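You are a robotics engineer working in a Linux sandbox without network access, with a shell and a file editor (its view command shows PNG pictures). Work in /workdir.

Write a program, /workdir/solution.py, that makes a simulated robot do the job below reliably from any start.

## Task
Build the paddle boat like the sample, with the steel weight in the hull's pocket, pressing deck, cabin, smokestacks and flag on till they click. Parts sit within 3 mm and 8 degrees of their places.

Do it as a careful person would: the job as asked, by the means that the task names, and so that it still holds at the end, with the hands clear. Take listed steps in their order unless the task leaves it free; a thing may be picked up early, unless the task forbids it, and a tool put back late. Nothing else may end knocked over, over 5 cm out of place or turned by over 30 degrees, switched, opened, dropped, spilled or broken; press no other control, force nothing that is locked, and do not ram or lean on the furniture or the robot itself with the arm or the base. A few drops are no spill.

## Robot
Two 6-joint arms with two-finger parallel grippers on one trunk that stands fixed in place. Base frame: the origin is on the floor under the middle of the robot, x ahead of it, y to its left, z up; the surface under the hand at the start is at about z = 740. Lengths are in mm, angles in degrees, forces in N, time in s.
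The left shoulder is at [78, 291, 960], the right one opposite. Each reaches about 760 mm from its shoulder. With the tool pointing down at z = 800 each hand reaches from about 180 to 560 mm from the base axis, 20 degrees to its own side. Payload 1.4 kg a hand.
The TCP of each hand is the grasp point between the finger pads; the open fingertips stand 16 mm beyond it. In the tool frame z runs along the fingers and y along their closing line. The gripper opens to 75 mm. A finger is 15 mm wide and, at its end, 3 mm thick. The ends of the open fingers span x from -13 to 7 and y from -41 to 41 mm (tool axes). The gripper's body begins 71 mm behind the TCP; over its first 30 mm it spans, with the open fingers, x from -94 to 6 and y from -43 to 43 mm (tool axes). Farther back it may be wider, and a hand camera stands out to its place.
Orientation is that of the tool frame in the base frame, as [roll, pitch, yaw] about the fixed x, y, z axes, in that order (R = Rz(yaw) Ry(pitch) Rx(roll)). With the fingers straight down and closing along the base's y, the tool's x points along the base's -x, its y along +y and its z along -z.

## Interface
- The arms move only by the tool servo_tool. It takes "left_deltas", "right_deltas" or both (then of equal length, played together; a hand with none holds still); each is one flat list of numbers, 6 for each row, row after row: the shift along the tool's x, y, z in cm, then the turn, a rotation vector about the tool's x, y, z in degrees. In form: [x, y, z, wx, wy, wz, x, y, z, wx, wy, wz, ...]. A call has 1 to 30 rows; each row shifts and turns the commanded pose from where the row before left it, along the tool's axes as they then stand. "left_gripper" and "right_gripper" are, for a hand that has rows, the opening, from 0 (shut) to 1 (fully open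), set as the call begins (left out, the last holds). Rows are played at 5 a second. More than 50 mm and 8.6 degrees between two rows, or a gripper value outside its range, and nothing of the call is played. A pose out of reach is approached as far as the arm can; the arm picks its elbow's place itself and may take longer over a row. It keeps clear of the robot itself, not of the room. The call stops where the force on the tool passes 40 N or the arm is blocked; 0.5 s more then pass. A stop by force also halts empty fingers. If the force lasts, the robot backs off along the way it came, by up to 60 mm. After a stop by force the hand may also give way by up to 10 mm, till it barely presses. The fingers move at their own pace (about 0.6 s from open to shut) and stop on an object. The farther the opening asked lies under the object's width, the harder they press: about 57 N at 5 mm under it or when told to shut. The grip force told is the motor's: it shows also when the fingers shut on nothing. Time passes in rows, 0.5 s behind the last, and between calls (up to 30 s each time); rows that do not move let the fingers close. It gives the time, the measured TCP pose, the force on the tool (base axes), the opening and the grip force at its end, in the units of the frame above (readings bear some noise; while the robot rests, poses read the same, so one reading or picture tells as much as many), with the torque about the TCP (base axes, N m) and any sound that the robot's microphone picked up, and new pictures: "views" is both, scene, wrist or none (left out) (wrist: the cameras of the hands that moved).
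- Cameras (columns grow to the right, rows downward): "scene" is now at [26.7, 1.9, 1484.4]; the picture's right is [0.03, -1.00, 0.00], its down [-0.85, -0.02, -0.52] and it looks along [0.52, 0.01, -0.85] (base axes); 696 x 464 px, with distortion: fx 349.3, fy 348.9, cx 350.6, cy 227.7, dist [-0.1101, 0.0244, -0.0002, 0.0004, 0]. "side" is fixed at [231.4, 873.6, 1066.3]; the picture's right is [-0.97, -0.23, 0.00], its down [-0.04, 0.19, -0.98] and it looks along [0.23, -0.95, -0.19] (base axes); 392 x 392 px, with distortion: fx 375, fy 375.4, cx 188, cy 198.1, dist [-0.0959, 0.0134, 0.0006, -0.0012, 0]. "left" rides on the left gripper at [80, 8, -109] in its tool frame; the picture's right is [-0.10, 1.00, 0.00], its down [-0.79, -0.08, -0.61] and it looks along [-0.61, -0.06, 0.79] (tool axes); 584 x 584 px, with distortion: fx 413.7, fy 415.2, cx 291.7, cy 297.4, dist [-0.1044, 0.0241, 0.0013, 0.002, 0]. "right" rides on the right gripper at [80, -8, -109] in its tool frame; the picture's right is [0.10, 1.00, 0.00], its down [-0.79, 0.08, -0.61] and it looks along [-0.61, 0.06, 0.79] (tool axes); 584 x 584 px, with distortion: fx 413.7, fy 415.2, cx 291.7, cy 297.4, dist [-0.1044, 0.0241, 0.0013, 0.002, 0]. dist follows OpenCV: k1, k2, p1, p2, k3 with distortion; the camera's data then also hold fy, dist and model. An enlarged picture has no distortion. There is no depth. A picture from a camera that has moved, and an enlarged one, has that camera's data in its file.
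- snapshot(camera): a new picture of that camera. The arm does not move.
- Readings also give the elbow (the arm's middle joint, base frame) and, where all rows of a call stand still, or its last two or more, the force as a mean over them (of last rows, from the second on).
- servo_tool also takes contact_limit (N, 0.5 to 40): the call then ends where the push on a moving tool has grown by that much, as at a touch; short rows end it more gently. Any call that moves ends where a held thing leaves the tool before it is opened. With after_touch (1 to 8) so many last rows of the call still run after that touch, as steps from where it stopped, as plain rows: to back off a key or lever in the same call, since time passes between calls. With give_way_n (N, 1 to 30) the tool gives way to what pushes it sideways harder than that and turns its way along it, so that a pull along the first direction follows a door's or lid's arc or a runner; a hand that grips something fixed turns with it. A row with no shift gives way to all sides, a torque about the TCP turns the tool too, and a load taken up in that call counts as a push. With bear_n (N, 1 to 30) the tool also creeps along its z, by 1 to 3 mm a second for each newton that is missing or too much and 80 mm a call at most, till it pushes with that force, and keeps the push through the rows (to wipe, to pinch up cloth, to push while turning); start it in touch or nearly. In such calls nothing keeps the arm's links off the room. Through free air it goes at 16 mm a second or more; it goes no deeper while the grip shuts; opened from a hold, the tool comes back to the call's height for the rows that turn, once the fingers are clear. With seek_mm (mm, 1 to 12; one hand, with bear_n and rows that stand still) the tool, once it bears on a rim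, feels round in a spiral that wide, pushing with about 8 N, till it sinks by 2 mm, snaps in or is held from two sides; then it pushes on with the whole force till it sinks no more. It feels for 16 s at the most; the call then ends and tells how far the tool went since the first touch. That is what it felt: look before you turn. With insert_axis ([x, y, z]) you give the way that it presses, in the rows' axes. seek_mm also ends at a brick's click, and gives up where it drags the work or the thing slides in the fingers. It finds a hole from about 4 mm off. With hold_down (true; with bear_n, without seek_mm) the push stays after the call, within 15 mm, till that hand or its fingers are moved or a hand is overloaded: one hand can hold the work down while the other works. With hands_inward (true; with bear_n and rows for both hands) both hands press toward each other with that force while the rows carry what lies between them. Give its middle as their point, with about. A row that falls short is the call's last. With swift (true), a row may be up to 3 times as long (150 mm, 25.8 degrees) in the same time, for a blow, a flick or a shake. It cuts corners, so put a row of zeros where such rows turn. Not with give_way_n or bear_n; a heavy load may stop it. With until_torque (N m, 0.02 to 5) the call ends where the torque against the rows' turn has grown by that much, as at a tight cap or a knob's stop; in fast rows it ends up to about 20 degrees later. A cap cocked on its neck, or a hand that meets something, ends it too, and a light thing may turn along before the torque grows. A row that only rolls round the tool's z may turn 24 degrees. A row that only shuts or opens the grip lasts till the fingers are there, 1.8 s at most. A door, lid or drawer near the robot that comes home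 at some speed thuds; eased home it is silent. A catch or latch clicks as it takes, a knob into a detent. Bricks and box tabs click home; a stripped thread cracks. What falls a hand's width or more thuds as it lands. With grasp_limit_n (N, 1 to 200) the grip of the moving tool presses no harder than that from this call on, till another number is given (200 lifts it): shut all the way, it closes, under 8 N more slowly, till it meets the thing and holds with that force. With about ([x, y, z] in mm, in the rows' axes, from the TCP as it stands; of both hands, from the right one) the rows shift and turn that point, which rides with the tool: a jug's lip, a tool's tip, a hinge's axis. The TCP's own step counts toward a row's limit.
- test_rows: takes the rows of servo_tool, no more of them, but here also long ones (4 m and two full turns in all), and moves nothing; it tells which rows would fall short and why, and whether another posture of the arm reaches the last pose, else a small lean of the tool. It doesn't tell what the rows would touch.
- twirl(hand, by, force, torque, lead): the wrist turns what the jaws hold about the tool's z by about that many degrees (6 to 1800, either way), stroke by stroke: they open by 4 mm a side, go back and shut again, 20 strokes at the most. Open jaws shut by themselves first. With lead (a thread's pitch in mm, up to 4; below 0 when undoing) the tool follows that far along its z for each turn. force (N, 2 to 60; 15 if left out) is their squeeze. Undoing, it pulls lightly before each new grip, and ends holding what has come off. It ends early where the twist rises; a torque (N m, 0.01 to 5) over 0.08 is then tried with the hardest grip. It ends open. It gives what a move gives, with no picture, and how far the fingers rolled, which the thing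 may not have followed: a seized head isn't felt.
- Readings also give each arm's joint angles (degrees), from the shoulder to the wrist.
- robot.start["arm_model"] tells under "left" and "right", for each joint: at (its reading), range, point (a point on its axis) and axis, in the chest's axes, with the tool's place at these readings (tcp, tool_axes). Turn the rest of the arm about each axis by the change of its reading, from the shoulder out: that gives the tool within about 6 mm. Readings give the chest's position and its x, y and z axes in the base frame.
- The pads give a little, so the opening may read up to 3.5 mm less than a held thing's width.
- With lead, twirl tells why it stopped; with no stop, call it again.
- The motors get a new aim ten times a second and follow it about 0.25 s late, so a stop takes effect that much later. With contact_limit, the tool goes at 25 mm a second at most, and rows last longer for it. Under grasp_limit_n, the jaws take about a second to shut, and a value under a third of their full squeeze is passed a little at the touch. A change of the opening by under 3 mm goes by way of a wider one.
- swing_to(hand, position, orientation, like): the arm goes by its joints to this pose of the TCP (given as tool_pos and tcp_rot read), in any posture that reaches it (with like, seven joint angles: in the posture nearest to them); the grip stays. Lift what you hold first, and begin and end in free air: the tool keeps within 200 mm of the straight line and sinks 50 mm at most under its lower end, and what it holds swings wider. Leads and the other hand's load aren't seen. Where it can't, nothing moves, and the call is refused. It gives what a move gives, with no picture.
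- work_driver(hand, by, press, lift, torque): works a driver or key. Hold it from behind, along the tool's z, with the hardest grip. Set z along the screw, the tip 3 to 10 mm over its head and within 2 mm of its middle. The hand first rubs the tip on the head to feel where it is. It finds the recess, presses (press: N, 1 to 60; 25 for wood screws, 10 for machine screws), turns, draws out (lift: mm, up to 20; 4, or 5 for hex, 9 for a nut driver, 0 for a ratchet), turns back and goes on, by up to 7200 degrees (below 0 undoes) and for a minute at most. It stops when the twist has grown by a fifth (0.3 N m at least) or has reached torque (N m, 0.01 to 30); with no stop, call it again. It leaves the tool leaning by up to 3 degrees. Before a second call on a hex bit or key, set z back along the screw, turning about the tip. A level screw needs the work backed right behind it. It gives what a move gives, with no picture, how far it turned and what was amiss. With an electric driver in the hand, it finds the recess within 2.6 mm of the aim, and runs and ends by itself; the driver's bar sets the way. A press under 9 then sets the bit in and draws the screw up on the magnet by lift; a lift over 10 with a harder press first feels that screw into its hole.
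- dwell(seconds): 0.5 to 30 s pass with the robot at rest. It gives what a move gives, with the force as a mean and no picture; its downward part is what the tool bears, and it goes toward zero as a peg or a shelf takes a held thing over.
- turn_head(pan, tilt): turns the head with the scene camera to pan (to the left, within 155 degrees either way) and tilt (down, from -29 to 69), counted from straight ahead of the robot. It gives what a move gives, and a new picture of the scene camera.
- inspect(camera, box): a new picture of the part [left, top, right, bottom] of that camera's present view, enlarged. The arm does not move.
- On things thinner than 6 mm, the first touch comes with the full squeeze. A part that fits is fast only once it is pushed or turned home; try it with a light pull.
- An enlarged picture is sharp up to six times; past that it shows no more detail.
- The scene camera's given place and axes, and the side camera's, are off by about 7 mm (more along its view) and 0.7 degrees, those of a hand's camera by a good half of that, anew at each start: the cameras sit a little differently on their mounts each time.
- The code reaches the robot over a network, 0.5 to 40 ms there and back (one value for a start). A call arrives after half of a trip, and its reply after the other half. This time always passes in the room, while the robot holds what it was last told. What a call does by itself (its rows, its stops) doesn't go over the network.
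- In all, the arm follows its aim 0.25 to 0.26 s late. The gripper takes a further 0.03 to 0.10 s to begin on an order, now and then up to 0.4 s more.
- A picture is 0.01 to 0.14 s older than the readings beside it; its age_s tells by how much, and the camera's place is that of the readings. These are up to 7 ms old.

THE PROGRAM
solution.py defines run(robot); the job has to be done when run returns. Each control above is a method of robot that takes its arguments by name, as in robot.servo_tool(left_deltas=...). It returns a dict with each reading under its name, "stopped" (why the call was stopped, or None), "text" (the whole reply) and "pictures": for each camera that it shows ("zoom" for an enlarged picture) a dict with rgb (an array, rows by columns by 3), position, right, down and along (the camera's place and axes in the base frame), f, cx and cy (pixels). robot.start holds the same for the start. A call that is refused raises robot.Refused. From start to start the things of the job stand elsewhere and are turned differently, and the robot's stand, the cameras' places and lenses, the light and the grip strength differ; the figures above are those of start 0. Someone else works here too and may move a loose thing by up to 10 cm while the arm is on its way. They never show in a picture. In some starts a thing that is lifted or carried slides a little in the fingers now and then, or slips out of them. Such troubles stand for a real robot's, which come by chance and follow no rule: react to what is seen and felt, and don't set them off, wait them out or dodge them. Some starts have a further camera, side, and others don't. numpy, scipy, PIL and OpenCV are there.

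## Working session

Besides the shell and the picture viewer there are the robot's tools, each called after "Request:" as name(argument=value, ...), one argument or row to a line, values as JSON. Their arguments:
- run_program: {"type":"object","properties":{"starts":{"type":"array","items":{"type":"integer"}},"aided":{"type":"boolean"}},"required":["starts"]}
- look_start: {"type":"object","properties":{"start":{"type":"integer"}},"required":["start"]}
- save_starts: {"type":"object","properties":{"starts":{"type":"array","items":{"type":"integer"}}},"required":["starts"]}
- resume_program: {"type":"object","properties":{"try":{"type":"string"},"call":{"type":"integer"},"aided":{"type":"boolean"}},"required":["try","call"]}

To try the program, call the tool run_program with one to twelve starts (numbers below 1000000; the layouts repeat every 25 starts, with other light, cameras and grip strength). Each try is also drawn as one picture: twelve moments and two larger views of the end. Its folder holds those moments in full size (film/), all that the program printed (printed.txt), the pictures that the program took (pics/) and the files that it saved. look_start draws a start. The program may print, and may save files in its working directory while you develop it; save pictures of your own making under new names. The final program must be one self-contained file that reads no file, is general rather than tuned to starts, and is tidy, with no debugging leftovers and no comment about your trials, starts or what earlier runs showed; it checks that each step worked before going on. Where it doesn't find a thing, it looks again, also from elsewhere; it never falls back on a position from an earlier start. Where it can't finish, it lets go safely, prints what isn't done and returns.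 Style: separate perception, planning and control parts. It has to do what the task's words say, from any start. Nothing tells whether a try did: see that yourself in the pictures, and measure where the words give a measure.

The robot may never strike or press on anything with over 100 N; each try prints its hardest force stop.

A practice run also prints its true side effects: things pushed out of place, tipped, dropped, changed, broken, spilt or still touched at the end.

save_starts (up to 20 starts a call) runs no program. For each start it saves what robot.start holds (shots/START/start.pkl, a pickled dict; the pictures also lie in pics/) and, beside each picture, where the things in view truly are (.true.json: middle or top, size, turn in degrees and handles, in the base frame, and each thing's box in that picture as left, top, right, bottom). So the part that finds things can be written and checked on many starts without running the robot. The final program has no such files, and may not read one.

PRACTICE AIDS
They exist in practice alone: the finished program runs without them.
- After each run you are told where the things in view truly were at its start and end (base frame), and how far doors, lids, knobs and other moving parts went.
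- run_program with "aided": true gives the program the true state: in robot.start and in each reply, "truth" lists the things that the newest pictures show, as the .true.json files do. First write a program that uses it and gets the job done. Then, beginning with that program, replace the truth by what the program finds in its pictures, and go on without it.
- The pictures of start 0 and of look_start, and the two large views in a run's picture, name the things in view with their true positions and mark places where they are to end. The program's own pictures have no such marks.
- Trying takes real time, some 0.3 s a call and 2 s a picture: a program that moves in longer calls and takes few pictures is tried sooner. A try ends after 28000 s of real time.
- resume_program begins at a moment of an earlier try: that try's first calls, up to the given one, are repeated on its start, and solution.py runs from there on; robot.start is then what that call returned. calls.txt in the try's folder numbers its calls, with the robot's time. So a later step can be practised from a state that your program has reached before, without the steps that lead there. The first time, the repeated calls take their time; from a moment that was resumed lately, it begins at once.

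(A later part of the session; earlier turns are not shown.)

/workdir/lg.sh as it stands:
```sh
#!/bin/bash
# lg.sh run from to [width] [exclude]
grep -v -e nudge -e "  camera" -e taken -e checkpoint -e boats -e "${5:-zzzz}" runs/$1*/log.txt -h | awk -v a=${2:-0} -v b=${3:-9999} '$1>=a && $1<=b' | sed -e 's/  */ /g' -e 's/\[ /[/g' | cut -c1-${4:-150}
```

Request:
run_program(
  starts=[288,277,290,271,272,273,274,275,276,278,279,280],
)

```text
start 288: the program ran to its end; ended at 1080 s after 654 calls; force stops 0; side effects: none; picture: runs/051_start288/film.png
truly, at the start (base frame, mm): steel weight middle [515.0, -70.0, 745.0], turned 43.0 degrees; paddle wheel axle middle [699.0, -81.0, 770.0], turned 31.0 degrees; orange life ring middle [190.0, -546.0, 757.0], turned 0.0 degrees; white deck middle [668.0, -303.0, 764.0], turned 19.0 degrees; yellow cabin middle [446.0, -196.0, 768.0], turned -3.0 degrees; red smokestack middle [175.0, -460.0, 765.0], turned -74.0 degrees; red smokestack middle [361.0, -303.0, 765.0], turned -111.0 degrees; green flag middle [241.0, -388.0, 775.0], turned 89.0 degrees; blue hull middle [482.0, -331.0, 766.0], turned -135.0 degrees; sample boat middle [355.0, -557.0, 793.0], turned -135.0 degrees; boat work board middle [472.0, -331.0, 750.0], turned -135.0 degrees
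truly, at the end (base frame, mm): steel weight middle [495.0, -317.0, 761.0], turned 44.0 degrees; paddle wheel axle middle [496.0, -317.0, 772.0], turned -136.0 degrees; orange life ring middle [524.0, -290.0, 788.0], turned 101.0 degrees; white deck middle [482.0, -331.0, 788.0], turned -136.0 degrees; yellow cabin middle [487.0, -326.0, 799.0], turned 45.0 degrees; red smokestack middle [476.0, -337.0, 821.0], turned -121.0 degrees; red smokestack middle [497.0, -316.0, 821.0], turned -114.0 degrees; green flag middle [444.0, -367.0, 807.0], turned -136.0 degrees
Setback: the smokestack is not where it was.
Setback: the smokestack is not where it was.
Setback: the smokestack is not where it was.
Setback: the smokestack is not where it was.
Setback: the flag has not clicked on.
The boat is built.

start 277: the program ran to its end; ended at 635 s after 385 calls; force stops 0; side effects: none; picture: runs/051_start277/film.png
truly, at the start (base frame, mm): steel weight middle [600.0, -260.0, 753.0], turned 109.0 degrees; paddle wheel axle middle [568.0, 59.0, 765.0], turned -157.0 degrees; orange life ring middle [282.0, -250.0, 757.0], turned 170.0 degrees; white deck middle [599.0, -168.0, 764.0], turned -41.0 degrees; yellow cabin middle [475.0, -351.0, 768.0], turned 30.0 degrees; red smokestack middle [353.0, -228.0, 765.0], turned 155.0 degrees; red smokestack middle [181.0, -471.0, 765.0], turned 65.0 degrees; green flag middle [409.0, -367.0, 775.0], turned 149.0 degrees; sample boat middle [284.0, -487.0, 793.0], turned -135.0 degrees; boat work board middle [401.0, -260.0, 750.0], turned -135.0 degrees; blue hull middle [411.0, -260.0, 766.0], turned -135.0 degrees
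truly, at the end (base frame, mm): steel weight middle [426.0, -246.0, 761.0], turned -135.0 degrees; paddle wheel axle middle [425.0, -246.0, 772.0], turned 45.0 degrees; orange life ring middle [455.0, -219.0, 788.0], turned 167.0 degrees; white deck middle [412.0, -260.0, 788.0], turned -135.0 degrees; yellow cabin middle [417.0, -255.0, 799.0], turned 45.0 degrees; red smokestack middle [428.0, -245.0, 821.0], turned 122.0 degrees; red smokestack middle [208.0, -382.0, 765.0], turned 90.0 degrees; green flag middle [409.0, -367.0, 775.0], turned 149.0 degrees; sample boat middle [284.0, -487.0, 793.0], turned -134.0 degrees; blue hull middle [412.0, -260.0, 766.0], turned -135.0 degrees
Setback: the smokestack is not where it was.
Setback: the smokestack is not where it was.
Setback: the smokestack is not where it was.
Setback: the smokestack is not where it was.
Setback: the smokestack is not where it was.
Setback: the smokestack is not where it was.
Setback: there is no free way.
Setback: there is no free way.
Setback: there is no free way.
Stopped: the smokestack could not be fitted.
Not done: smokestack, flag.

start 290: the program ran to its end; ended at 404 s after 280 calls; force stops 0; side effects: none; picture: runs/051_start290/film.png
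truly, at the start (base frame, mm): steel weight middle [655.0, -16.0, 757.0], turned -38.0 degrees; paddle wheel axle middle [487.0, -193.0, 770.0], turned -11.0 degrees; orange life ring middle [218.0, -553.0, 757.0], turned 1.0 degrees; white deck middle [702.0, -275.0, 764.0], turned 52.0 degrees; yellow cabin middle [735.0, -105.0, 768.0], turned -13.0 degrees; red smokestack middle [243.0, -412.0, 765.0], turned 89.0 degrees; red smokestack middle [395.0, -247.0, 765.0], turned 28.0 degrees; green flag middle [341.0, -304.0, 775.0], turned 28.0 degrees; blue hull middle [482.0, -331.0, 766.0], turned -135.0 degrees; boat work board middle [472.0, -331.0, 750.0], turned -135.0 degrees; sample boat middle [355.0, -557.0, 793.0], turned -135.0 degrees
truly, at the end (base frame, mm): steel weight middle [495.0, -316.0, 761.0], turned -135.0 degrees; paddle wheel axle middle [495.0, -317.0, 772.0], turned -135.0 degrees; orange life ring middle [524.0, -289.0, 788.0], turned 114.0 degrees; white deck middle [482.0, -330.0, 788.0], turned -135.0 degrees; yellow cabin middle [487.0, -325.0, 799.0], turned 45.0 degrees; red smokestack middle [476.0, -336.0, 821.0], turned 162.0 degrees; red smokestack middle [497.0, -315.0, 821.0], turned 25.0 degrees; green flag middle [445.0, -367.0, 807.0], turned -134.0 degrees
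Setback: the paddle wheel axle is not where it was.
The boat is built.

start 271: the program ran to its end; ended at 422 s after 265 calls; force stops 0; side effects: none; picture: runs/051_start271/film.png
truly, at the start (base frame, mm): steel weight middle [637.0, 73.0, 757.0], turned 40.0 degrees; paddle wheel axle middle [475.0, 41.0, 770.0], turned 170.0 degrees; orange life ring middle [569.0, -277.0, 757.0], turned -19.0 degrees; white deck middle [622.0, 159.0, 764.0], turned -160.0 degrees; yellow cabin middle [455.0, 236.0, 768.0], turned 46.0 degrees; red smokestack middle [488.0, -39.0, 765.0], turned -113.0 degrees; red smokestack middle [476.0, -164.0, 765.0], turned 123.0 degrees; green flag middle [481.0, -339.0, 775.0], turned 52.0 degrees; blue hull middle [575.0, -44.0, 766.0], turned -90.0 degrees; boat work board middle [568.0, -50.0, 750.0], turned -90.0 degrees; red pennant middle [470.0, 395.0, 782.0], turned -90.0 degrees; yellow hopper middle [540.0, 398.0, 773.0], turned -90.0 degrees; red pennant middle [470.0, 458.0, 782.0], turned -90.0 degrees; sample boat middle [645.0, -293.0, 793.0], turned -90.0 degrees
truly, at the end (base frame, mm): steel weight middle [574.0, -23.0, 761.0], turned 90.0 degrees; paddle wheel axle middle [574.0, -25.0, 772.0], turned 90.0 degrees; orange life ring middle [574.0, 18.0, 788.0], turned 14.0 degrees; white deck middle [574.0, -43.0, 788.0], turned -90.0 degrees; yellow cabin middle [574.0, -36.0, 799.0], turned 90.0 degrees; red smokestack middle [574.0, -21.0, 821.0], turned -115.0 degrees; red smokestack middle [574.0, -51.0, 821.0], turned 155.0 degrees; green flag middle [574.0, -95.0, 807.0], turned -90.0 degrees
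The boat is built.

start 272: the program ran to its end; ended at 523 s after 335 calls; force stops 0; side effects: none; picture: runs/051_start272/film.png
truly, at the start (base frame, mm): steel weight middle [510.0, 233.0, 757.0], turned -130.0 degrees; paddle wheel axle middle [542.0, 396.0, 770.0], turned -105.0 degrees; orange life ring middle [525.0, -171.0, 757.0], turned 2.0 degrees; white deck middle [731.0, 332.0, 764.0], turned -53.0 degrees; yellow cabin middle [735.0, 152.0, 768.0], turned 145.0 degrees; red smokestack middle [464.0, -160.0, 753.0], turned 155.0 degrees; red smokestack middle [553.0, -315.0, 765.0], turned 65.0 degrees; green flag middle [470.0, -63.0, 763.0], turned 171.0 degrees; red pennant middle [520.0, 495.0, 782.0], turned -90.0 degrees; red pennant middle [520.0, 558.0, 782.0], turned -90.0 degrees; purple pail middle [522.0, 632.0, 766.0], turned -90.0 degrees; yellow hopper middle [590.0, 498.0, 773.0], turned -90.0 degrees; green sieve middle [582.0, 593.0, 760.0], turned -90.0 degrees; white catch pan middle [530.0, 705.0, 760.0], turned -2.0 degrees; boat work board middle [618.0, 50.0, 750.0], turned -90.0 degrees; blue hull middle [625.0, 56.0, 766.0], turned -90.0 degrees
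truly, at the end (base frame, mm): steel weight middle [624.0, 77.0, 761.0], turned -90.0 degrees; paddle wheel axle middle [624.0, 77.0, 772.0], turned -90.0 degrees; orange life ring middle [625.0, 116.0, 788.0], turned 54.0 degrees; white deck middle [625.0, 57.0, 788.0], turned -90.0 degrees; yellow cabin middle [625.0, 64.0, 799.0], turned 90.0 degrees; red smokestack middle [625.0, 79.0, 821.0], turned 169.0 degrees; red smokestack middle [625.0, 49.0, 821.0], turned 110.0 degrees; green flag middle [625.0, 5.0, 807.0], turned -91.0 degrees
Setback: the life ring is not where it was.
Setback: the life ring does not sit right.
The boat is built.

start 273: the program ran to its end; ended at 429 s after 295 calls; force stops 0; side effects: none; picture: runs/051_start273/film.png
truly, at the start (base frame, mm): steel weight middle [433.0, 204.0, 757.0], turned -135.0 degrees; paddle wheel axle middle [535.0, 376.0, 770.0], turned -10.0 degrees; orange life ring middle [392.0, 25.0, 757.0], turned 98.0 degrees; white deck middle [603.0, 67.0, 762.0], turned 57.0 degrees; yellow cabin middle [609.0, 311.0, 764.0], turned 159.0 degrees; red smokestack middle [358.0, 128.0, 765.0], turned -35.0 degrees; red smokestack middle [397.0, -84.0, 765.0], turned 110.0 degrees; green flag middle [324.0, -187.0, 763.0], turned 141.0 degrees; blue hull middle [475.0, 56.0, 766.0], turned -90.0 degrees; boat work board middle [467.0, 50.0, 750.0], turned -90.0 degrees; red pennant middle [370.0, 495.0, 782.0], turned -90.0 degrees; yellow hopper middle [440.0, 498.0, 773.0], turned -90.0 degrees; sample boat middle [545.0, -193.0, 793.0], turned -90.0 degrees; red pennant middle [370.0, 558.0, 782.0], turned -90.0 degrees; sample mill middle [543.0, 539.0, 878.0], turned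 -90.0 degrees; green sieve middle [432.0, 593.0, 760.0], turned -90.0 degrees
truly, at the end (base frame, mm): steel weight middle [474.0, 76.0, 761.0], turned 89.0 degrees; paddle wheel axle middle [475.0, 76.0, 772.0], turned -91.0 degrees; orange life ring middle [476.0, 115.0, 788.0], turned 69.0 degrees; white deck middle [475.0, 57.0, 788.0], turned -91.0 degrees; yellow cabin middle [475.0, 64.0, 799.0], turned 89.0 degrees; red smokestack middle [475.0, 79.0, 821.0], turned -38.0 degrees; red smokestack middle [475.0, 49.0, 821.0], turned 95.0 degrees; green flag middle [474.0, 5.0, 807.0], turned -90.0 degrees
The boat is built.

start 274: the program ran to its end; ended at 523 s after 255 calls; force stops 0; side effects: boat wheels on the floor; picture: runs/051_start274/film.png
truly, at the start (base frame, mm): steel weight middle [626.0, 250.0, 757.0], turned 160.0 degrees; paddle wheel axle middle [484.0, 268.0, 770.0], turned -98.0 degrees; orange life ring middle [382.0, -166.0, 752.0], turned -154.0 degrees; white deck middle [642.0, 132.0, 764.0], turned 109.0 degrees; yellow cabin middle [615.0, 332.0, 768.0], turned 57.0 degrees; red smokestack middle [455.0, 116.0, 765.0], turned -4.0 degrees; red smokestack middle [406.0, -227.0, 765.0], turned -37.0 degrees; green flag middle [437.0, -134.0, 775.0], turned -67.0 degrees; blue hull middle [525.0, 56.0, 766.0], turned -90.0 degrees; boat work board middle [518.0, 50.0, 750.0], turned -90.0 degrees; red pennant middle [420.0, 495.0, 782.0], turned -90.0 degrees; yellow hopper middle [490.0, 498.0, 773.0], turned -90.0 degrees; sample boat middle [595.0, -193.0, 793.0], turned -90.0 degrees; red pennant middle [420.0, 558.0, 782.0], turned -90.0 degrees
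truly, at the end (base frame, mm): steel weight middle [524.0, 74.0, 761.0], turned 90.0 degrees; paddle wheel axle middle [167.0, 241.0, 18.0], turned 164.0 degrees; orange life ring middle [382.0, -166.0, 752.0], turned -154.0 degrees; white deck middle [642.0, 132.0, 764.0], turned 109.0 degrees; yellow cabin middle [615.0, 332.0, 768.0], turned 57.0 degrees; red smokestack middle [455.0, 116.0, 765.0], turned -4.0 degrees; red smokestack middle [406.0, -227.0, 765.0], turned -37.0 degrees; green flag middle [437.0, -134.0, 775.0], turned -67.0 degrees
Setback: the paddle wheel axle is not where it was.
The paddle wheel axle is nowhere to be seen.
Stopped: the paddle wheel axle could not be fitted.
Not done: paddle wheel axle, deck, life ring, cabin, smokestack, smokestack, flag.

start 275: the program ran to its end; ended at 350 s after 260 calls; force stops 0; side effects: none; picture: runs/051_start275/film.png
truly, at the start (base frame, mm): steel weight middle [358.0, 34.0, 757.0], turned -34.0 degrees; paddle wheel axle middle [408.0, 253.0, 770.0], turned 130.0 degrees; orange life ring middle [375.0, 105.0, 757.0], turned -118.0 degrees; white deck middle [591.0, 246.0, 764.0], turned -102.0 degrees; yellow cabin middle [465.0, 232.0, 768.0], turned -85.0 degrees; red smokestack middle [342.0, -89.0, 765.0], turned 144.0 degrees; red smokestack middle [466.0, -278.0, 765.0], turned -60.0 degrees; green flag middle [392.0, -266.0, 775.0], turned 78.0 degrees; red pennant middle [370.0, 495.0, 782.0], turned -90.0 degrees; red pennant middle [370.0, 558.0, 782.0], turned -90.0 degrees; yellow hopper middle [440.0, 498.0, 773.0], turned -90.0 degrees; purple pail middle [372.0, 632.0, 766.0], turned -90.0 degrees; green sieve middle [432.0, 593.0, 760.0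], turned -90.0 degrees; sample mill middle [543.0, 539.0, 878.0], turned -90.0 degrees; white catch pan middle [380.0, 705.0, 760.0], turned -2.0 degrees; boat work board middle [468.0, 50.0, 750.0], turned -90.0 degrees
truly, at the end (base frame, mm): steel weight middle [474.0, 75.0, 761.0], turned -91.0 degrees; paddle wheel axle middle [475.0, 76.0, 772.0], turned 89.0 degrees; orange life ring middle [476.0, 116.0, 788.0], turned -146.0 degrees; white deck middle [475.0, 57.0, 788.0], turned -91.0 degrees; yellow cabin middle [475.0, 64.0, 799.0], turned -91.0 degrees; red smokestack middle [475.0, 79.0, 821.0], turned 174.0 degrees; red smokestack middle [475.0, 49.0, 821.0], turned 0.0 degrees; green flag middle [474.0, 5.0, 807.0], turned -90.0 degrees; red pennant middle [370.0, 495.0, 782.0], turned -90.0 degrees
The boat is built.

start 276: the program ran to its end; ended at 397 s after 285 calls; force stops 0; side effects: none; picture: runs/051_start276/film.png
truly, at the start (base frame, mm): steel weight middle [377.0, 96.0, 753.0], turned 144.0 degrees; paddle wheel axle middle [674.0, -35.0, 758.0], turned -7.0 degrees; orange life ring middle [459.0, -395.0, 757.0], turned 172.0 degrees; white deck middle [595.0, 136.0, 764.0], turned -93.0 degrees; yellow cabin middle [669.0, 171.0, 756.0], turned -80.0 degrees; red smokestack middle [419.0, -117.0, 765.0], turned 36.0 degrees; red smokestack middle [422.0, -294.0, 765.0], turned -95.0 degrees; green flag middle [365.0, -217.0, 763.0], turned -41.0 degrees; red pennant middle [420.0, 408.0, 782.0], turned -90.0 degrees; red pennant middle [420.0, 345.0, 782.0], turned -90.0 degrees; purple pail middle [422.0, 482.0, 766.0], turned -90.0 degrees; yellow hopper middle [490.0, 348.0, 773.0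], turned -90.0 degrees; green sieve middle [482.0, 443.0, 760.0], turned -90.0 degrees; white catch pan middle [430.0, 555.0, 760.0], turned -2.0 degrees; sample mill middle [593.0, 389.0, 878.0], turned -90.0 degrees; teal mill foot middle [515.0, 579.0, 767.0], turned -90.0 degrees
truly, at the end (base frame, mm): steel weight middle [524.0, -74.0, 761.0], turned 90.0 degrees; paddle wheel axle middle [525.0, -74.0, 772.0], turned -90.0 degrees; orange life ring middle [524.0, -35.0, 788.0], turned -112.0 degrees; white deck middle [524.0, -93.0, 788.0], turned -90.0 degrees; yellow cabin middle [524.0, -86.0, 799.0], turned -90.0 degrees; red smokestack middle [524.0, -71.0, 821.0], turned 36.0 degrees; red smokestack middle [524.0, -101.0, 821.0], turned -35.0 degrees; green flag middle [524.0, -145.0, 807.0], turned -89.0 degrees; red pennant middle [420.0, 345.0, 782.0], turned -90.0 degrees; red pennant middle [420.0, 408.0, 782.0], turned -90.0 degrees; yellow hopper middle [490.0, 348.0, 773.0], turned -90.0 degrees
The boat is built.

start 278: the program ran to its end; ended at 391 s after 269 calls; force stops 0; side effects: none; picture: runs/051_start278/film.png
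truly, at the start (base frame, mm): steel weight middle [354.0, -148.0, 757.0], turned 38.0 degrees; paddle wheel axle middle [449.0, 219.0, 770.0], turned 89.0 degrees; orange life ring middle [321.0, -305.0, 745.0], turned -32.0 degrees; white deck middle [603.0, 6.0, 762.0], turned 77.0 degrees; yellow cabin middle [349.0, 226.0, 768.0], turned 169.0 degrees; red smokestack middle [473.0, 27.0, 765.0], turned 60.0 degrees; red smokestack middle [422.0, -450.0, 765.0], turned -42.0 degrees; green flag middle [389.0, -238.0, 775.0], turned -7.0 degrees; blue hull middle [475.0, -94.0, 766.0], turned -90.0 degrees; boat work board middle [467.0, -100.0, 750.0], turned -90.0 degrees; sample boat middle [545.0, -343.0, 793.0], turned -90.0 degrees; red pennant middle [370.0, 345.0, 782.0], turned -90.0 degrees; yellow hopper middle [440.0, 348.0, 773.0], turned -90.0 degrees; red pennant middle [370.0, 408.0, 782.0], turned -90.0 degrees
truly, at the end (base frame, mm): steel weight middle [474.0, -74.0, 761.0], turned 90.0 degrees; paddle wheel axle middle [475.0, -73.0, 772.0], turned 90.0 degrees; orange life ring middle [475.0, -33.0, 788.0], turned -104.0 degrees; white deck middle [474.0, -93.0, 788.0], turned -90.0 degrees; yellow cabin middle [474.0, -86.0, 799.0], turned 90.0 degrees; red smokestack middle [474.0, -71.0, 821.0], turned 44.0 degrees; red smokestack middle [474.0, -101.0, 821.0], turned 22.0 degrees; green flag middle [474.0, -145.0, 807.0], turned -89.0 degrees; red pennant middle [370.0, 345.0, 782.0], turned -90.0 degrees; sample mill middle [543.0, 389.0, 878.0], turned -90.0 degrees; red pennant middle [370.0, 408.0, 782.0], turned -90.0 degrees; yellow hopper middle [440.0, 348.0, 773.0], turned -90.0 degrees; purple pail middle [372.0, 482.0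, 766.0], turned -90.0 degrees; green sieve middle [432.0, 443.0, 760.0], turned -90.0 degrees
Setback: the smokestack is not where it was.
The boat is built.

start 279: the program ran to its end; ended at 514 s after 324 calls; force stops 0; side effects: none; picture: runs/051_start279/film.png
truly, at the start (base frame, mm): steel weight middle [464.0, 35.0, 757.0], turned -87.0 degrees; paddle wheel axle middle [481.0, 318.0, 770.0], turned -140.0 degrees; orange life ring middle [648.0, 38.0, 757.0], turned -43.0 degrees; white deck middle [678.0, 233.0, 764.0], turned 105.0 degrees; yellow cabin middle [451.0, 214.0, 768.0], turned 41.0 degrees; red smokestack middle [448.0, -216.0, 765.0], turned 132.0 degrees; red smokestack middle [514.0, -267.0, 765.0], turned -155.0 degrees; green flag middle [496.0, -204.0, 775.0], turned -48.0 degrees; boat work board middle [568.0, 50.0, 750.0], turned -90.0 degrees; blue hull middle [575.0, 56.0, 766.0], turned -90.0 degrees; sample boat middle [645.0, -193.0, 793.0], turned -90.0 degrees
truly, at the end (base frame, mm): steel weight middle [575.0, 76.0, 761.0], turned -90.0 degrees; paddle wheel axle middle [575.0, 76.0, 772.0], turned -90.0 degrees; orange life ring middle [574.0, 116.0, 788.0], turned -29.0 degrees; white deck middle [575.0, 57.0, 788.0], turned -90.0 degrees; yellow cabin middle [575.0, 64.0, 799.0], turned 89.0 degrees; red smokestack middle [575.0, 79.0, 821.0], turned 147.0 degrees; red smokestack middle [575.0, 49.0, 821.0], turned -114.0 degrees; green flag middle [575.0, 5.0, 807.0], turned -89.0 degrees
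The boat is built.

start 280: the program ran to its end; ended at 384 s after 271 calls; force stops 0; side effects: none; picture: runs/051_start280/film.png
truly, at the start (base frame, mm): steel weight middle [383.0, 78.0, 757.0], turned -111.0 degrees; paddle wheel axle middle [455.0, 319.0, 769.0], turned -118.0 degrees; orange life ring middle [344.0, -87.0, 757.0], turned 146.0 degrees; white deck middle [551.0, 151.0, 764.0], turned 108.0 degrees; yellow cabin middle [571.0, -1.0, 768.0], turned -4.0 degrees; red smokestack middle [373.0, 17.0, 765.0], turned 120.0 degrees; red smokestack middle [456.0, -311.0, 765.0], turned 64.0 degrees; green flag middle [334.0, -210.0, 775.0], turned -174.0 degrees; sample boat middle [545.0, -293.0, 793.0], turned -90.0 degrees; boat work board middle [468.0, -50.0, 750.0], turned -90.0 degrees; blue hull middle [475.0, -44.0, 766.0], turned -90.0 degrees; red pennant middle [370.0, 395.0, 782.0], turned -90.0 degrees; yellow hopper middle [440.0, 398.0, 773.0], turned -90.0 degrees
truly, at the end (base frame, mm): steel weight middle [474.0, -23.0, 761.0], turned -90.0 degrees; paddle wheel axle middle [474.0, -24.0, 772.0], turned -92.0 degrees; orange life ring middle [473.0, 16.0, 788.0], turned 158.0 degrees; white deck middle [474.0, -43.0, 788.0], turned -90.0 degrees; yellow cabin middle [474.0, -36.0, 799.0], turned -90.0 degrees; red smokestack middle [474.0, -21.0, 821.0], turned 105.0 degrees; red smokestack middle [474.0, -51.0, 821.0], turned 124.0 degrees; green flag middle [474.0, -95.0, 807.0], turned -91.0 degrees; red pennant middle [370.0, 395.0, 782.0], turned -90.0 degrees; yellow hopper middle [440.0, 398.0, 773.0], turned -90.0 degrees; sample mill middle [543.0, 439.0, 878.0], turned -90.0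 degrees; red pennant middle [370.0, 458.0, 782.0], turned -90.0 degrees
The boat is built.
```

```bash
cd /workdir; for r in 277 288; do echo == $r; ./lg.sh 051_start$r 200 900 150 placed | grep -e PLAN -e SETBACK -e "search None" -e "sight smoke" -e found | awk '/search None|PLAN|SETBACK|found/ || $5<0.55' | sed -e 's/smokestack/st/g' -e 's/Setback//' | awk 'NR>1 && NR<46'; done
```

```text
== 277
210 319 PLAN st right 0.06 final True w 19 43.00 43.00 [310.8 -14.6 13.5] tilt [0.3 0. ]
212 323 sight st 0.53 [1.5 1.6 0. 0.1 0.1 1.1] [52.1]
214 325 sight st 0.45 [0.2 0.2 0.1 0. -0.2 0.2] [43.9]
215 325 SETBACK ('the st is not where it was') 
224 337 found flag 0.75 [77. 73.4 23.5] lean 0 up 1.0
234 363 search None st 0.57 [310.9 -15.1 13.5]
235 363 PLAN st right 0.46 final True w 19 43.00 43.00 [311. -14.6 13.5] tilt [0.3 0. ]
237 368 sight st 0.53 [1.2 1.3 0. -0. -0. 3.8] [52.7]
239 369 sight st 0.43 [0.2 0.1 0.1 0. -0.1 0.3] [43.]
240 369 SETBACK ('the st is not where it was') 
249 382 found flag 0.75 [77. 73.5 23.5] lean 0 up 1.0
259 407 search None st 0.54 [310.9 -15. 13.5]
260 407 PLAN st right 0.86 final True w 19 43.00 43.00 [310.9 -14.7 13.5] tilt [0.2 0. ]
264 414 sight st 0.42 [0.5 -0.6 -0.1 -0. -0.1 -1.3] [41.6 100. ]
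265 414 SETBACK ('the st is not where it was') 
274 426 found flag 0.75 [77. 73.5 23.5] lean 0 up 1.0
284 452 search None st 0.54 [310.9 -15. 13.5]
285 452 PLAN st right 1.26 final True w 19 43.00 43.00 [310.8 -14.7 13.5] tilt [0.2 0. ]
287 456 sight st 0.51 [1.4 1.2 0. 0. 0. -0.2] [50.9]
289 458 sight st 0.40 [0.1 -0.8 -0. 0.1 0. 0.6] [40. 100.]
290 458 SETBACK ('the st is not where it was') 
299 470 found flag 0.75 [77. 73.5 23.5] lean 0 up 1.0
309 496 search None st 0.55 [310.9 -15.1 13.5]
310 496 PLAN st right 1.66 final True w 19 43.00 43.00 [310.8 -14.6 13.4] tilt [0.4 0. ]
312 501 sight st 0.49 [1.2 1.1 0.2 0.2 0.1 5. ] [47.9]
314 503 sight st 0.39 [0.2 -0.8 -0. 0. 0.1 0.7] [38.4 100. ]
315 503 SETBACK ('the st is not where it was') 
324 514 found flag 0.75 [77. 73.5 23.5] lean 0 up 1.0
334 540 search None st 0.54 [310.9 -15. 13.5]
335 540 PLAN st right 2.06 final True w 19 43.00 43.00 [310.9 -14.6 13.5] tilt [0.2 0. ]
339 546 sight st 0.39 [0.4 -0.7 -0. -0. 0. -0.2] [38.9 100. ]
340 546 SETBACK ('the st is not where it was') 
349 559 found flag 0.75 [77. 73.5 23.5] lean 0 up 1.0
359 584 search None st 0.52 [311. -15. 13.5]
360 584 PLAN st right 2.46 final True w 19 43.00 43.00 [310.8 -14.7 13.5] tilt [0.3 0. ]
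364 591 sight st 0.49 [0.2 0.2 -0. 0. -0.1 -1.1] [48.5]
373 602 SETBACK ('there is no free way') 
374 606 SETBACK ('there is no free way') 
375 610 SETBACK ('there is no free way') 
384 631 sight st 0.51 [-1.2 0.2 -0. 0. 0.2 -1.3] [47.7]
== 288
247 396 search None st 0.79 [308.9 -127.6 13.4]
248 396 PLAN st right 0.15 final True w 19 43.00 43.00 [308.9 -128.1 13.4] tilt [0.6 0. ]
250 403 sight st 0.22 [0.1 1.9 0.1 0. -0. 0.3] [20.2]
251 403 SETBACK ('the st is not where it was') 
259 410 found flag 0.78 [210.6 -130.8 23.4] lean 0 up 1.0
299 497 search None st 0.76 [309.1 -126.8 13.4]
300 497 PLAN st right 0.49 final True w 19 43.00 43.00 [309.3 -126.6 13.4] tilt [0.5 0. ]
302 504 sight st 0.14 [0. 0.6 0. 0. -0. 1. ] [12.2]
303 504 SETBACK ('the st is not where it was') 
311 512 found flag 0.78 [210.6 -130.8 23.4] lean 0 up 1.0
351 600 search None st 0.79 [309.5 -127.1 13.4]
352 600 PLAN st right 0.89 final True w 19 43.00 43.00 [309.5 -126.7 13.4] tilt [0.4 0. ]
354 608 sight st 0.16 [-0. 0.8 0. 0. -0. 1.5] [15.6]
355 608 SETBACK ('the st is not where it was') 
363 615 found flag 0.79 [210.7 -130.8 23.4] lean 0 up 1.0
403 704 search None st 0.80 [309.3 -126.7 13.4]
404 704 PLAN st right 1.29 final True w 19 43.00 43.00 [309.1 -126.1 13.5] tilt [0.3 0. ]
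406 711 sight st 0.23 [0.6 0.4 0. -0.1 -0.2 0.7] [21.8]
407 711 SETBACK ('the st is not where it was') 
415 718 found flag 0.77 [210.6 -130.8 23.4] lean 0 up 1.0
455 807 search None st 0.78 [309.3 -127.4 13.4]
456 807 PLAN st right 1.47 final True w 19 43.00 43.00 [309.5 -127. 13.4] tilt [20.3 20. ]
466 829 sight st 0.47 [-0. -0.6 -1.5 -1. 1. 0. ] [42.7 82.5]
470 833 sight st 0.41 [-0. 0. -0. -0. 0.1 0. ] [36.8 83.5]
472 835 sight st 0.43 [-0. 0.1 0. -0. 0.2 0. ] [39.5 79.1]
477 840 sight st 0.42 [0. -0. -0. 0. 0.1 0. ] [39.9 83.2]
479 843 PLAN flag right 0.67 final True w 16 40.00 40.00 [210.6 -130.8 23.4] tilt [15.1 15. ]
628 1049 SETBACK ('the flag has not clicked on') 
628 1049 PLAN flag right 0.83 final True w 16 40.00 40.00 [50.2 -0.5 53.5] tilt [1.2 0. ]
```

```bash
cd /workdir; ./lg.sh 051_start274 55 130 170 placed | sed -e 's/paddle wheel //' | head -40
```

```text
 55 96 sight steel weight 0.94 [0. -0. -0. 0. 0. 0.] [72.6 83.6 76.5]
 58 100 sight steel weight 0.96 [0.3 0.1 -0.3 -0.4 -0.2 0.4] [62.7 84.7]
 58 100 RESULT steel weight [1.4 -0.5 0. ] 0.36 clicked False
 58 100 PLAN axle left 1.70 final True w 6 30.00 30.00 [-211. -41.1 18. ] tilt [15. 15.]
 58 100 route 3 32.00
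 59 105 >> heard: thud, thud
 60 105 sight axle 0.00 [1. -0.2 0. -0. 0. 4. ] [0.2]
 61 105 SETBACK Setback('the axle is not where it was') 
 61 105 route 1 32.00
 69 110 head 0.87
 69 110 at seat axle 0.00 [-0. -0. -0.]
 69 110 found cabin 0.81 [-275.3 91.4 15.8] lean 0 up 1.0
 69 110 found smokestack 0.91 [281.8 -119.5 13.5] lean 0 up 1.0
 69 110 found smokestack 0.88 [-60.2 -69.3 13.5] lean 0 up 1.0
 69 110 found life ring 0.61 [220.8 -142.8 -1. ] lean 37 up 0.8
 69 110 found flag 0.89 [189.2 -88.8 23.4] lean 0 up 1.0
 69 110 found deck 0.93 [-75.5 118.1 11.6] lean 0 up 1.0
 69 110 route 1 32.00
 71 118 route 1 32.00
 73 121 route 1 32.00
 74 126 route 1 32.00
 76 131 route 1 32.00
 78 134 route 1 32.00
 79 138 route 1 32.00
 81 142 route 1 32.00
 82 147 route 1 32.00
 84 151 route 1 32.00
 85 155 route 1 32.00
 87 158 route 1 32.00
 89 160 route 1 32.00
 91 162 route 1 32.00
 93 164 route 1 32.00
 94 168 route 1 32.00
 96 172 route 1 32.00
 98 175 route 1 32.00
100 177 route 1 32.00
102 182 route 1 32.00
103 187 route 1 32.00
105 190 route 2 32.00
107 192 route 1 32.00
```

```bash
cd /workdir; ls; ls runs | tail -20; cat solution.py; wc -l dev/*.py; cat lg.sh
```

```text
all_truth.txt
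bench.py
build.py
cal.pkl
dev
dev_solution.py
ed.py
exp_pop.py
exp_pull.py
exp_re.py
final.py
fing.pkl
lg.sh
mont.py
ov.py
pics
runs
shots
solution.py
st1.py
st2.py
st3.py
st4.py
st5.py
st6.py
start0
t1.py
t10.py
t11.py
t12.py
t13.py
t14.py
t15.py
t16.py
t17.py
t18.py
t19.py
t2.py
t20.py
t21.py
t22.py
t23.py
t24.py
t25.py
t26.py
t27.py
t28.py
t29.py
t3.py
t30.py
t31.py
t32.py
t33.py
t34.py
t35.py
t36.py
t37.py
t38.py
t4.py
t5.py
t6.py
t7.py
t8.py
t9.py
tv.py
v
047_start266
047_start267
047_start268
047_start269
047_start270
048_start263
049_start263
050_start263
051_start271
051_start272
051_start273
051_start274
051_start275
051_start276
051_start277
051_start278
051_start279
051_start280
051_start288
051_start290
import sys;sys.path.insert(0,'/workdir/dev')
import task
from task import *
RESUME=None
if RESUME:
    init=Builder.__init__
    def resumed(b,robot):
        init(b,robot);resume(b,'/workdir/runs/'+RESUME)
    Builder.__init__=resumed
ONLY=0
if ONLY:
    def build(b):
        if b.scene is None: b.prepare()
        for kind,seat in b.scene.open_steps()[:ONLY]: b.mount(kind,seat)
        b.park_all()
    Builder.build=build
# v3
   256 dev/arm.py
    61 dev/devlog.py
    52 dev/explore.py
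   290 dev/eyes.py
   254 dev/fit.py
    80 dev/geom.py
   169 dev/kin.py
    21 dev/kin0.py
   262 dev/models.py
   463 dev/plan.py
    85 dev/pm.py
   169 dev/scene.py
   264 dev/see.py
   175 dev/shapes.py
   415 dev/task.py
    59 dev/tools0.py
    18 dev/truth.py
  3093 total
#!/bin/bash
# lg.sh run from to [width] [exclude]
grep -v -e nudge -e "  camera" -e taken -e checkpoint -e boats -e "${5:-zzzz}" runs/$1*/log.txt -h | awk -v a=${2:-0} -v b=${3:-9999} '$1>=a && $1<=b' | sed -e 's/  */ /g' -e 's/\[ /[/g' | cut -c1-${4:-150}
```

```bash
cd /workdir; ./lg.sh 051_start274 0 80 220; ls runs/051_start274 runs/051_start274/film; sed -n 50,66p runs/051_start274/calls.txt | cut -c1-300
```

```text
 12 9 head 0.92
 12 9 found cabin 0.81 [-275. 90.2 15.8] lean 0 up 1.0
 12 9 found paddle wheel axle 0.96 [-211. -41.1 18. ] lean 0 up 1.0
 12 9 found smokestack 0.89 [282.1 -119.4 13.5] lean 0 up 1.0
 12 9 found smokestack 0.87 [-59.4 -70.1 13.5] lean 0 up 1.0
 12 9 found life ring 0.60 [221.2 -142.8 -0.9] lean 38 up 0.8
 12 9 found flag 0.89 [189.6 -89.1 23.4] lean 0 up 1.0
 12 9 found deck 0.92 [-75.3 117.5 11.6] lean 0 up 1.0
 12 9 found steel weight 0.99 [-192.9 100.5 5.5] lean 0 up 1.0
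 12 9 route 1 32.00
 14 17 mount [-2.5 0.5 17.9 -0.1 0. -0.1] [100. 99.4]
 14 17 route 1 32.00
 16 23 route 3 32.00
 19 31 calibrated left 3 [-0. 0.2 0.1 2.7 -2.4 0.4 12.5 6.3 0.2 -0.1 -0.6 0.1 -0. 0.1 0. 0. 0. 0. ]
 19 31 route 1 32.00
 20 36 route 1 32.00
 22 40 mount [4.5 -1.1 4. -0.1 0.3 0.2] [100. 94.]
 22 40 route 1 32.00
 24 45 route 3 32.00
 27 53 calibrated right 3 [-0.1 0. 0.1 3.4 -0.3 -0.4 10.5 1.9 -2.9 0. -0.9 -0.4 -0.1 -0.1 -0.1 -0.1 0.1 0.1]
 27 53 PLAN steel weight left 2.39 final True w 18 42.00 28.00 [-192.9 100.5 5.5] tilt [30.1 30. ]
 27 53 route 1 32.00
 28 59 route 1 32.00
 30 63 placed 0.00 False [0. 0. 0. 0. 0. 0.]
 30 63 sight steel weight 0.97 [0.5 0.6 0.1 0.2 0.4 -0.6] [68.6]
 32 64 placed 0.00 False [0. 0. -0. 0. 0. 0.]
 32 64 sight steel weight 0.98 [0.3 0. 0. 0. -0.2 0. ] [69.5]
 34 68 gripped 16.90 18
 35 69 route 3 32.00
 37 75 placed 0.82 False [0.5 -0.4 -0.9 -0.1 -0. 0.2]
 37 75 sight steel weight 0.94 [0.1 -0.1 0. -0.1 0.1 -0.8] [78.1 83.6]
 41 79 placed 0.85 False [-0.5 -0.8 0.4 0. 0.1 -0.1]
 41 79 sight steel weight 0.97 [0. 0. 0. 0. -0. 0.2] [73.2 87.5 89.8]
 41 79 lined 0.37 [-0. -0.4 4.6 0.3 0.1 -0.1]
 43 80 placed 0.87 False [0.3 0.6 -0.1 -0. 0. 0. ]
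 43 80 sight steel weight 0.98 [0. -0. -0. 0. -0. 0.] [74. 89.1 91.7]
 44 80 placed 0.86 False [0. 0. 0. 0. -0. 0.]
 44 80 sight steel weight 0.98 [0. 0. 0. 0. 0. 0.] [77.5 88.7 91.1]
 44 80 felt -0.32 [4.5 -3.7 4. -0.3 -0.2 0.2] [-2.4 1.3 3.1]
 48 85 placed 0.84 False [-0.2 -0.8 0.3 0.1 -0. 0. ]
 48 85 sight steel weight 0.97 [-0. 0. -0. -0. -0. -0.] [82.5 86.5 80.1]
 48 85 lined 2.21 [0.6 -0.1 2.8 0. -0.2 0.1]
 52 94 placed 0.82 True [1.4 -0.8 -3. 0. 0.2 -0. ]
 52 94 sight steel weight 0.98 [0. 0. -0. 0. 0. -0.] [76.7 84.5 86. ]
 52 94 sunk 0.80 [1 -1] [1.4 -0.8 0.5 0.9 0.3 -0.5] [-5.2 2. 0.5]
 54 96 placed 0.81 True [-0.7 1.2 2.5 -0.1 -0.3 0. ]
 54 96 sight steel weight 0.94 [0. 0. -0. 0. -0. 0.1] [68.7 82.8 82.1]
 54 96 lowered [1.4 -0.6 0.1 0.5 -0. -0.1] [-7.1 2.5 1.1]
 55 96 placed 0.81 False [0. -0. -0. -0. -0. 0.]
 55 96 sight steel weight 0.94 [0. -0. -0. 0. 0. 0.] [72.6 83.6 76.5]
 58 100 placed 0.82 False [-0.1 -0.8 0.6 0.1 -0. -0. ]
 58 100 sight steel weight 0.96 [0.3 0.1 -0.3 -0.4 -0.2 0.4] [62.7 84.7]
 58 100 RESULT steel weight [1.4 -0.5 0. ] 0.36 clicked False
 58 100 PLAN paddle wheel axle left 1.70 final True w 6 30.00 30.00 [-211. -41.1 18. ] tilt [15. 15.]
 58 100 route 3 32.00
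 59 105 >> heard: thud, thud
 60 105 placed 0.00 False [0. 0. 0. 0. 0. 0.]
 60 105 sight paddle wheel axle 0.00 [1. -0.2 0. -0. 0. 4. ] [0.2]
 61 105 placed 0.71 False [0.3 0.6 0.7 -0.2 0. -0.1]
 61 105 SETBACK Setback('the paddle wheel axle is not where it was') 
 61 105 route 1 32.00
 69 110 head 0.87
 69 110 at seat paddle wheel axle 0.00 [-0. -0. -0.]
 69 110 found cabin 0.81 [-275.3 91.4 15.8] lean 0 up 1.0
 69 110 found smokestack 0.91 [281.8 -119.5 13.5] lean 0 up 1.0
 69 110 found smokestack 0.88 [-60.2 -69.3 13.5] lean 0 up 1.0
 69 110 found life ring 0.61 [220.8 -142.8 -1. ] lean 37 up 0.8
 69 110 found flag 0.89 [189.2 -88.8 23.4] lean 0 up 1.0
 69 110 found deck 0.93 [-75.5 118.1 11.6] lean 0 up 1.0
 69 110 route 1 32.00
 71 118 placed 0.84 False [-0.1 -0.1 -0.2 -0. -0.1 -0. ]
 71 118 route 1 32.00
 73 121 placed 0.73 False [-1.4 1.3 -0.2 -0.1 0.1 0. ]
 73 121 route 1 32.00
 74 126 route 1 32.00
 76 131 placed 0.82 False [-0.5 0.1 0.2 -0. -0. 0. ]
 76 131 route 1 32.00
 78 134 placed 0.73 False [0.7 -1.2 1.1 0.2 0.1 -0.1]
 78 134 route 1 32.00
 79 138 route 1 32.00
runs/051_start274:
c027.pkl
c058.pkl
c061.pkl
calls.txt
film
film.png
log.txt
o012_survey.jpg
o014_boats.jpg
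o014_mount.jpg
o016_boats.jpg
o019_boats.jpg
o022_boats.jpg
o022_mount.jpg
o024_boats.jpg
o027_boats.jpg
o030_steel_weight.jpg
o032_steel_weight.jpg
o037_steel_weight.jpg
o041_steel_weight.jpg
o043_steel_weight.jpg
o044_steel_weight.jpg
o048_steel_weight.jpg
o052_steel_weight.jpg
o054_steel_weight.jpg
o055_steel_weight.jpg
o058_steel_weight.jpg
o060_paddle_wheel_axle.jpg
o061_search.jpg
o069_survey.jpg
o071_search.jpg
o073_search.jpg
o076_search.jpg
o078_search.jpg
o081_search.jpg
o084_search.jpg
o087_search.jpg
o089_search.jpg
o091_search.jpg
o093_search.jpg
o096_search.jpg
o098_search.jpg
o100_search.jpg
o102_search.jpg
o105_search.jpg
o107_search.jpg
o109_search.jpg
o111_search.jpg
o113_search.jpg
o116_search.jpg
o118_search.jpg
o120_search.jpg
o123_search.jpg
o125_search.jpg
o128_search.jpg
o131_search.jpg
o134_search.jpg
o136_search.jpg
o138_search.jpg
o141_search.jpg
o143_search.jpg
o146_search.jpg
o149_search.jpg
o157_survey.jpg
o159_search.jpg
o162_search.jpg
o165_search.jpg
o168_search.jpg
o171_search.jpg
o173_search.jpg
o175_search.jpg
o177_search.jpg
o179_search.jpg
o182_search.jpg
o184_search.jpg
o186_search.jpg
o188_search.jpg
o191_search.jpg
o193_search.jpg
o195_search.jpg
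o197_search.jpg
o200_search.jpg
o203_search.jpg
o206_search.jpg
o208_search.jpg
o210_search.jpg
o212_search.jpg
o215_search.jpg
o218_search.jpg
o220_search.jpg
o222_search.jpg
o224_search.jpg
o226_search.jpg
o229_search.jpg
o232_search.jpg
o234_search.jpg
o236_search.jpg
o238_search.jpg
o240_search.jpg
o242_search.jpg
o245_search.jpg
o248_search.jpg
o251_search.jpg
o254_search.jpg
pics
printed.txt
solution.py
v014.pkl
v016.pkl
v019.pkl
v022.pkl
v024.pkl
v027.pkl
v030.pkl
v032.pkl
v037.pkl
v041.pkl
v043.pkl
v044.pkl
v048.pkl
v052.pkl
v054.pkl
v055.pkl
v058.pkl
v060.pkl
v061.pkl
v071.pkl
v073.pkl
v076.pkl
v078.pkl
v081.pkl
v084.pkl
v087.pkl
v089.pkl
v091.pkl
v093.pkl
v096.pkl
v098.pkl
v100.pkl
v102.pkl
v105.pkl
v107.pkl
v109.pkl
v111.pkl
v113.pkl
v116.pkl
v118.pkl
v120.pkl
v123.pkl
v125.pkl
v128.pkl
v131.pkl
v134.pkl
v136.pkl
v138.pkl
v141.pkl
v143.pkl
v146.pkl
v149.pkl
v159.pkl
v162.pkl
v165.pkl
v168.pkl
v171.pkl
v173.pkl
v175.pkl
v177.pkl
v179.pkl
v182.pkl
v184.pkl
v186.pkl
v188.pkl
v191.pkl
v193.pkl
v195.pkl
v197.pkl
v200.pkl
v203.pkl
v206.pkl
v208.pkl
v210.pkl
v212.pkl
v215.pkl
v218.pkl
v220.pkl
v222.pkl
v224.pkl
v226.pkl
v229.pkl
v232.pkl
v234.pkl
v236.pkl
v238.pkl
v240.pkl
v242.pkl
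v245.pkl
v248.pkl
v251.pkl
v254.pkl

runs/051_start274/film:
00_0s.png
01_17s.png
02_45s.png
03_75s.png
04_100s.png
05_126s.png
06_172s.png
07_216s.png
08_277s.png
09_336s.png
10_421s.png
11_523s.png
50 90.7 s servo_tool
51 94.2 s servo_tool
52 94.2 s inspect
53 95.8 s servo_tool
54 95.8 s inspect
55 96.1 s inspect
56 98.0 s servo_tool
57 100.1 s servo_tool
58 100.1 s inspect
59 105.2 s servo_tool
60 105.2 s inspect
61 105.5 s snapshot
62 109.3 s servo_tool
63 110.3 s turn_head
64 110.4 s inspect
65 110.4 s inspect
66 110.4 s inspect
```

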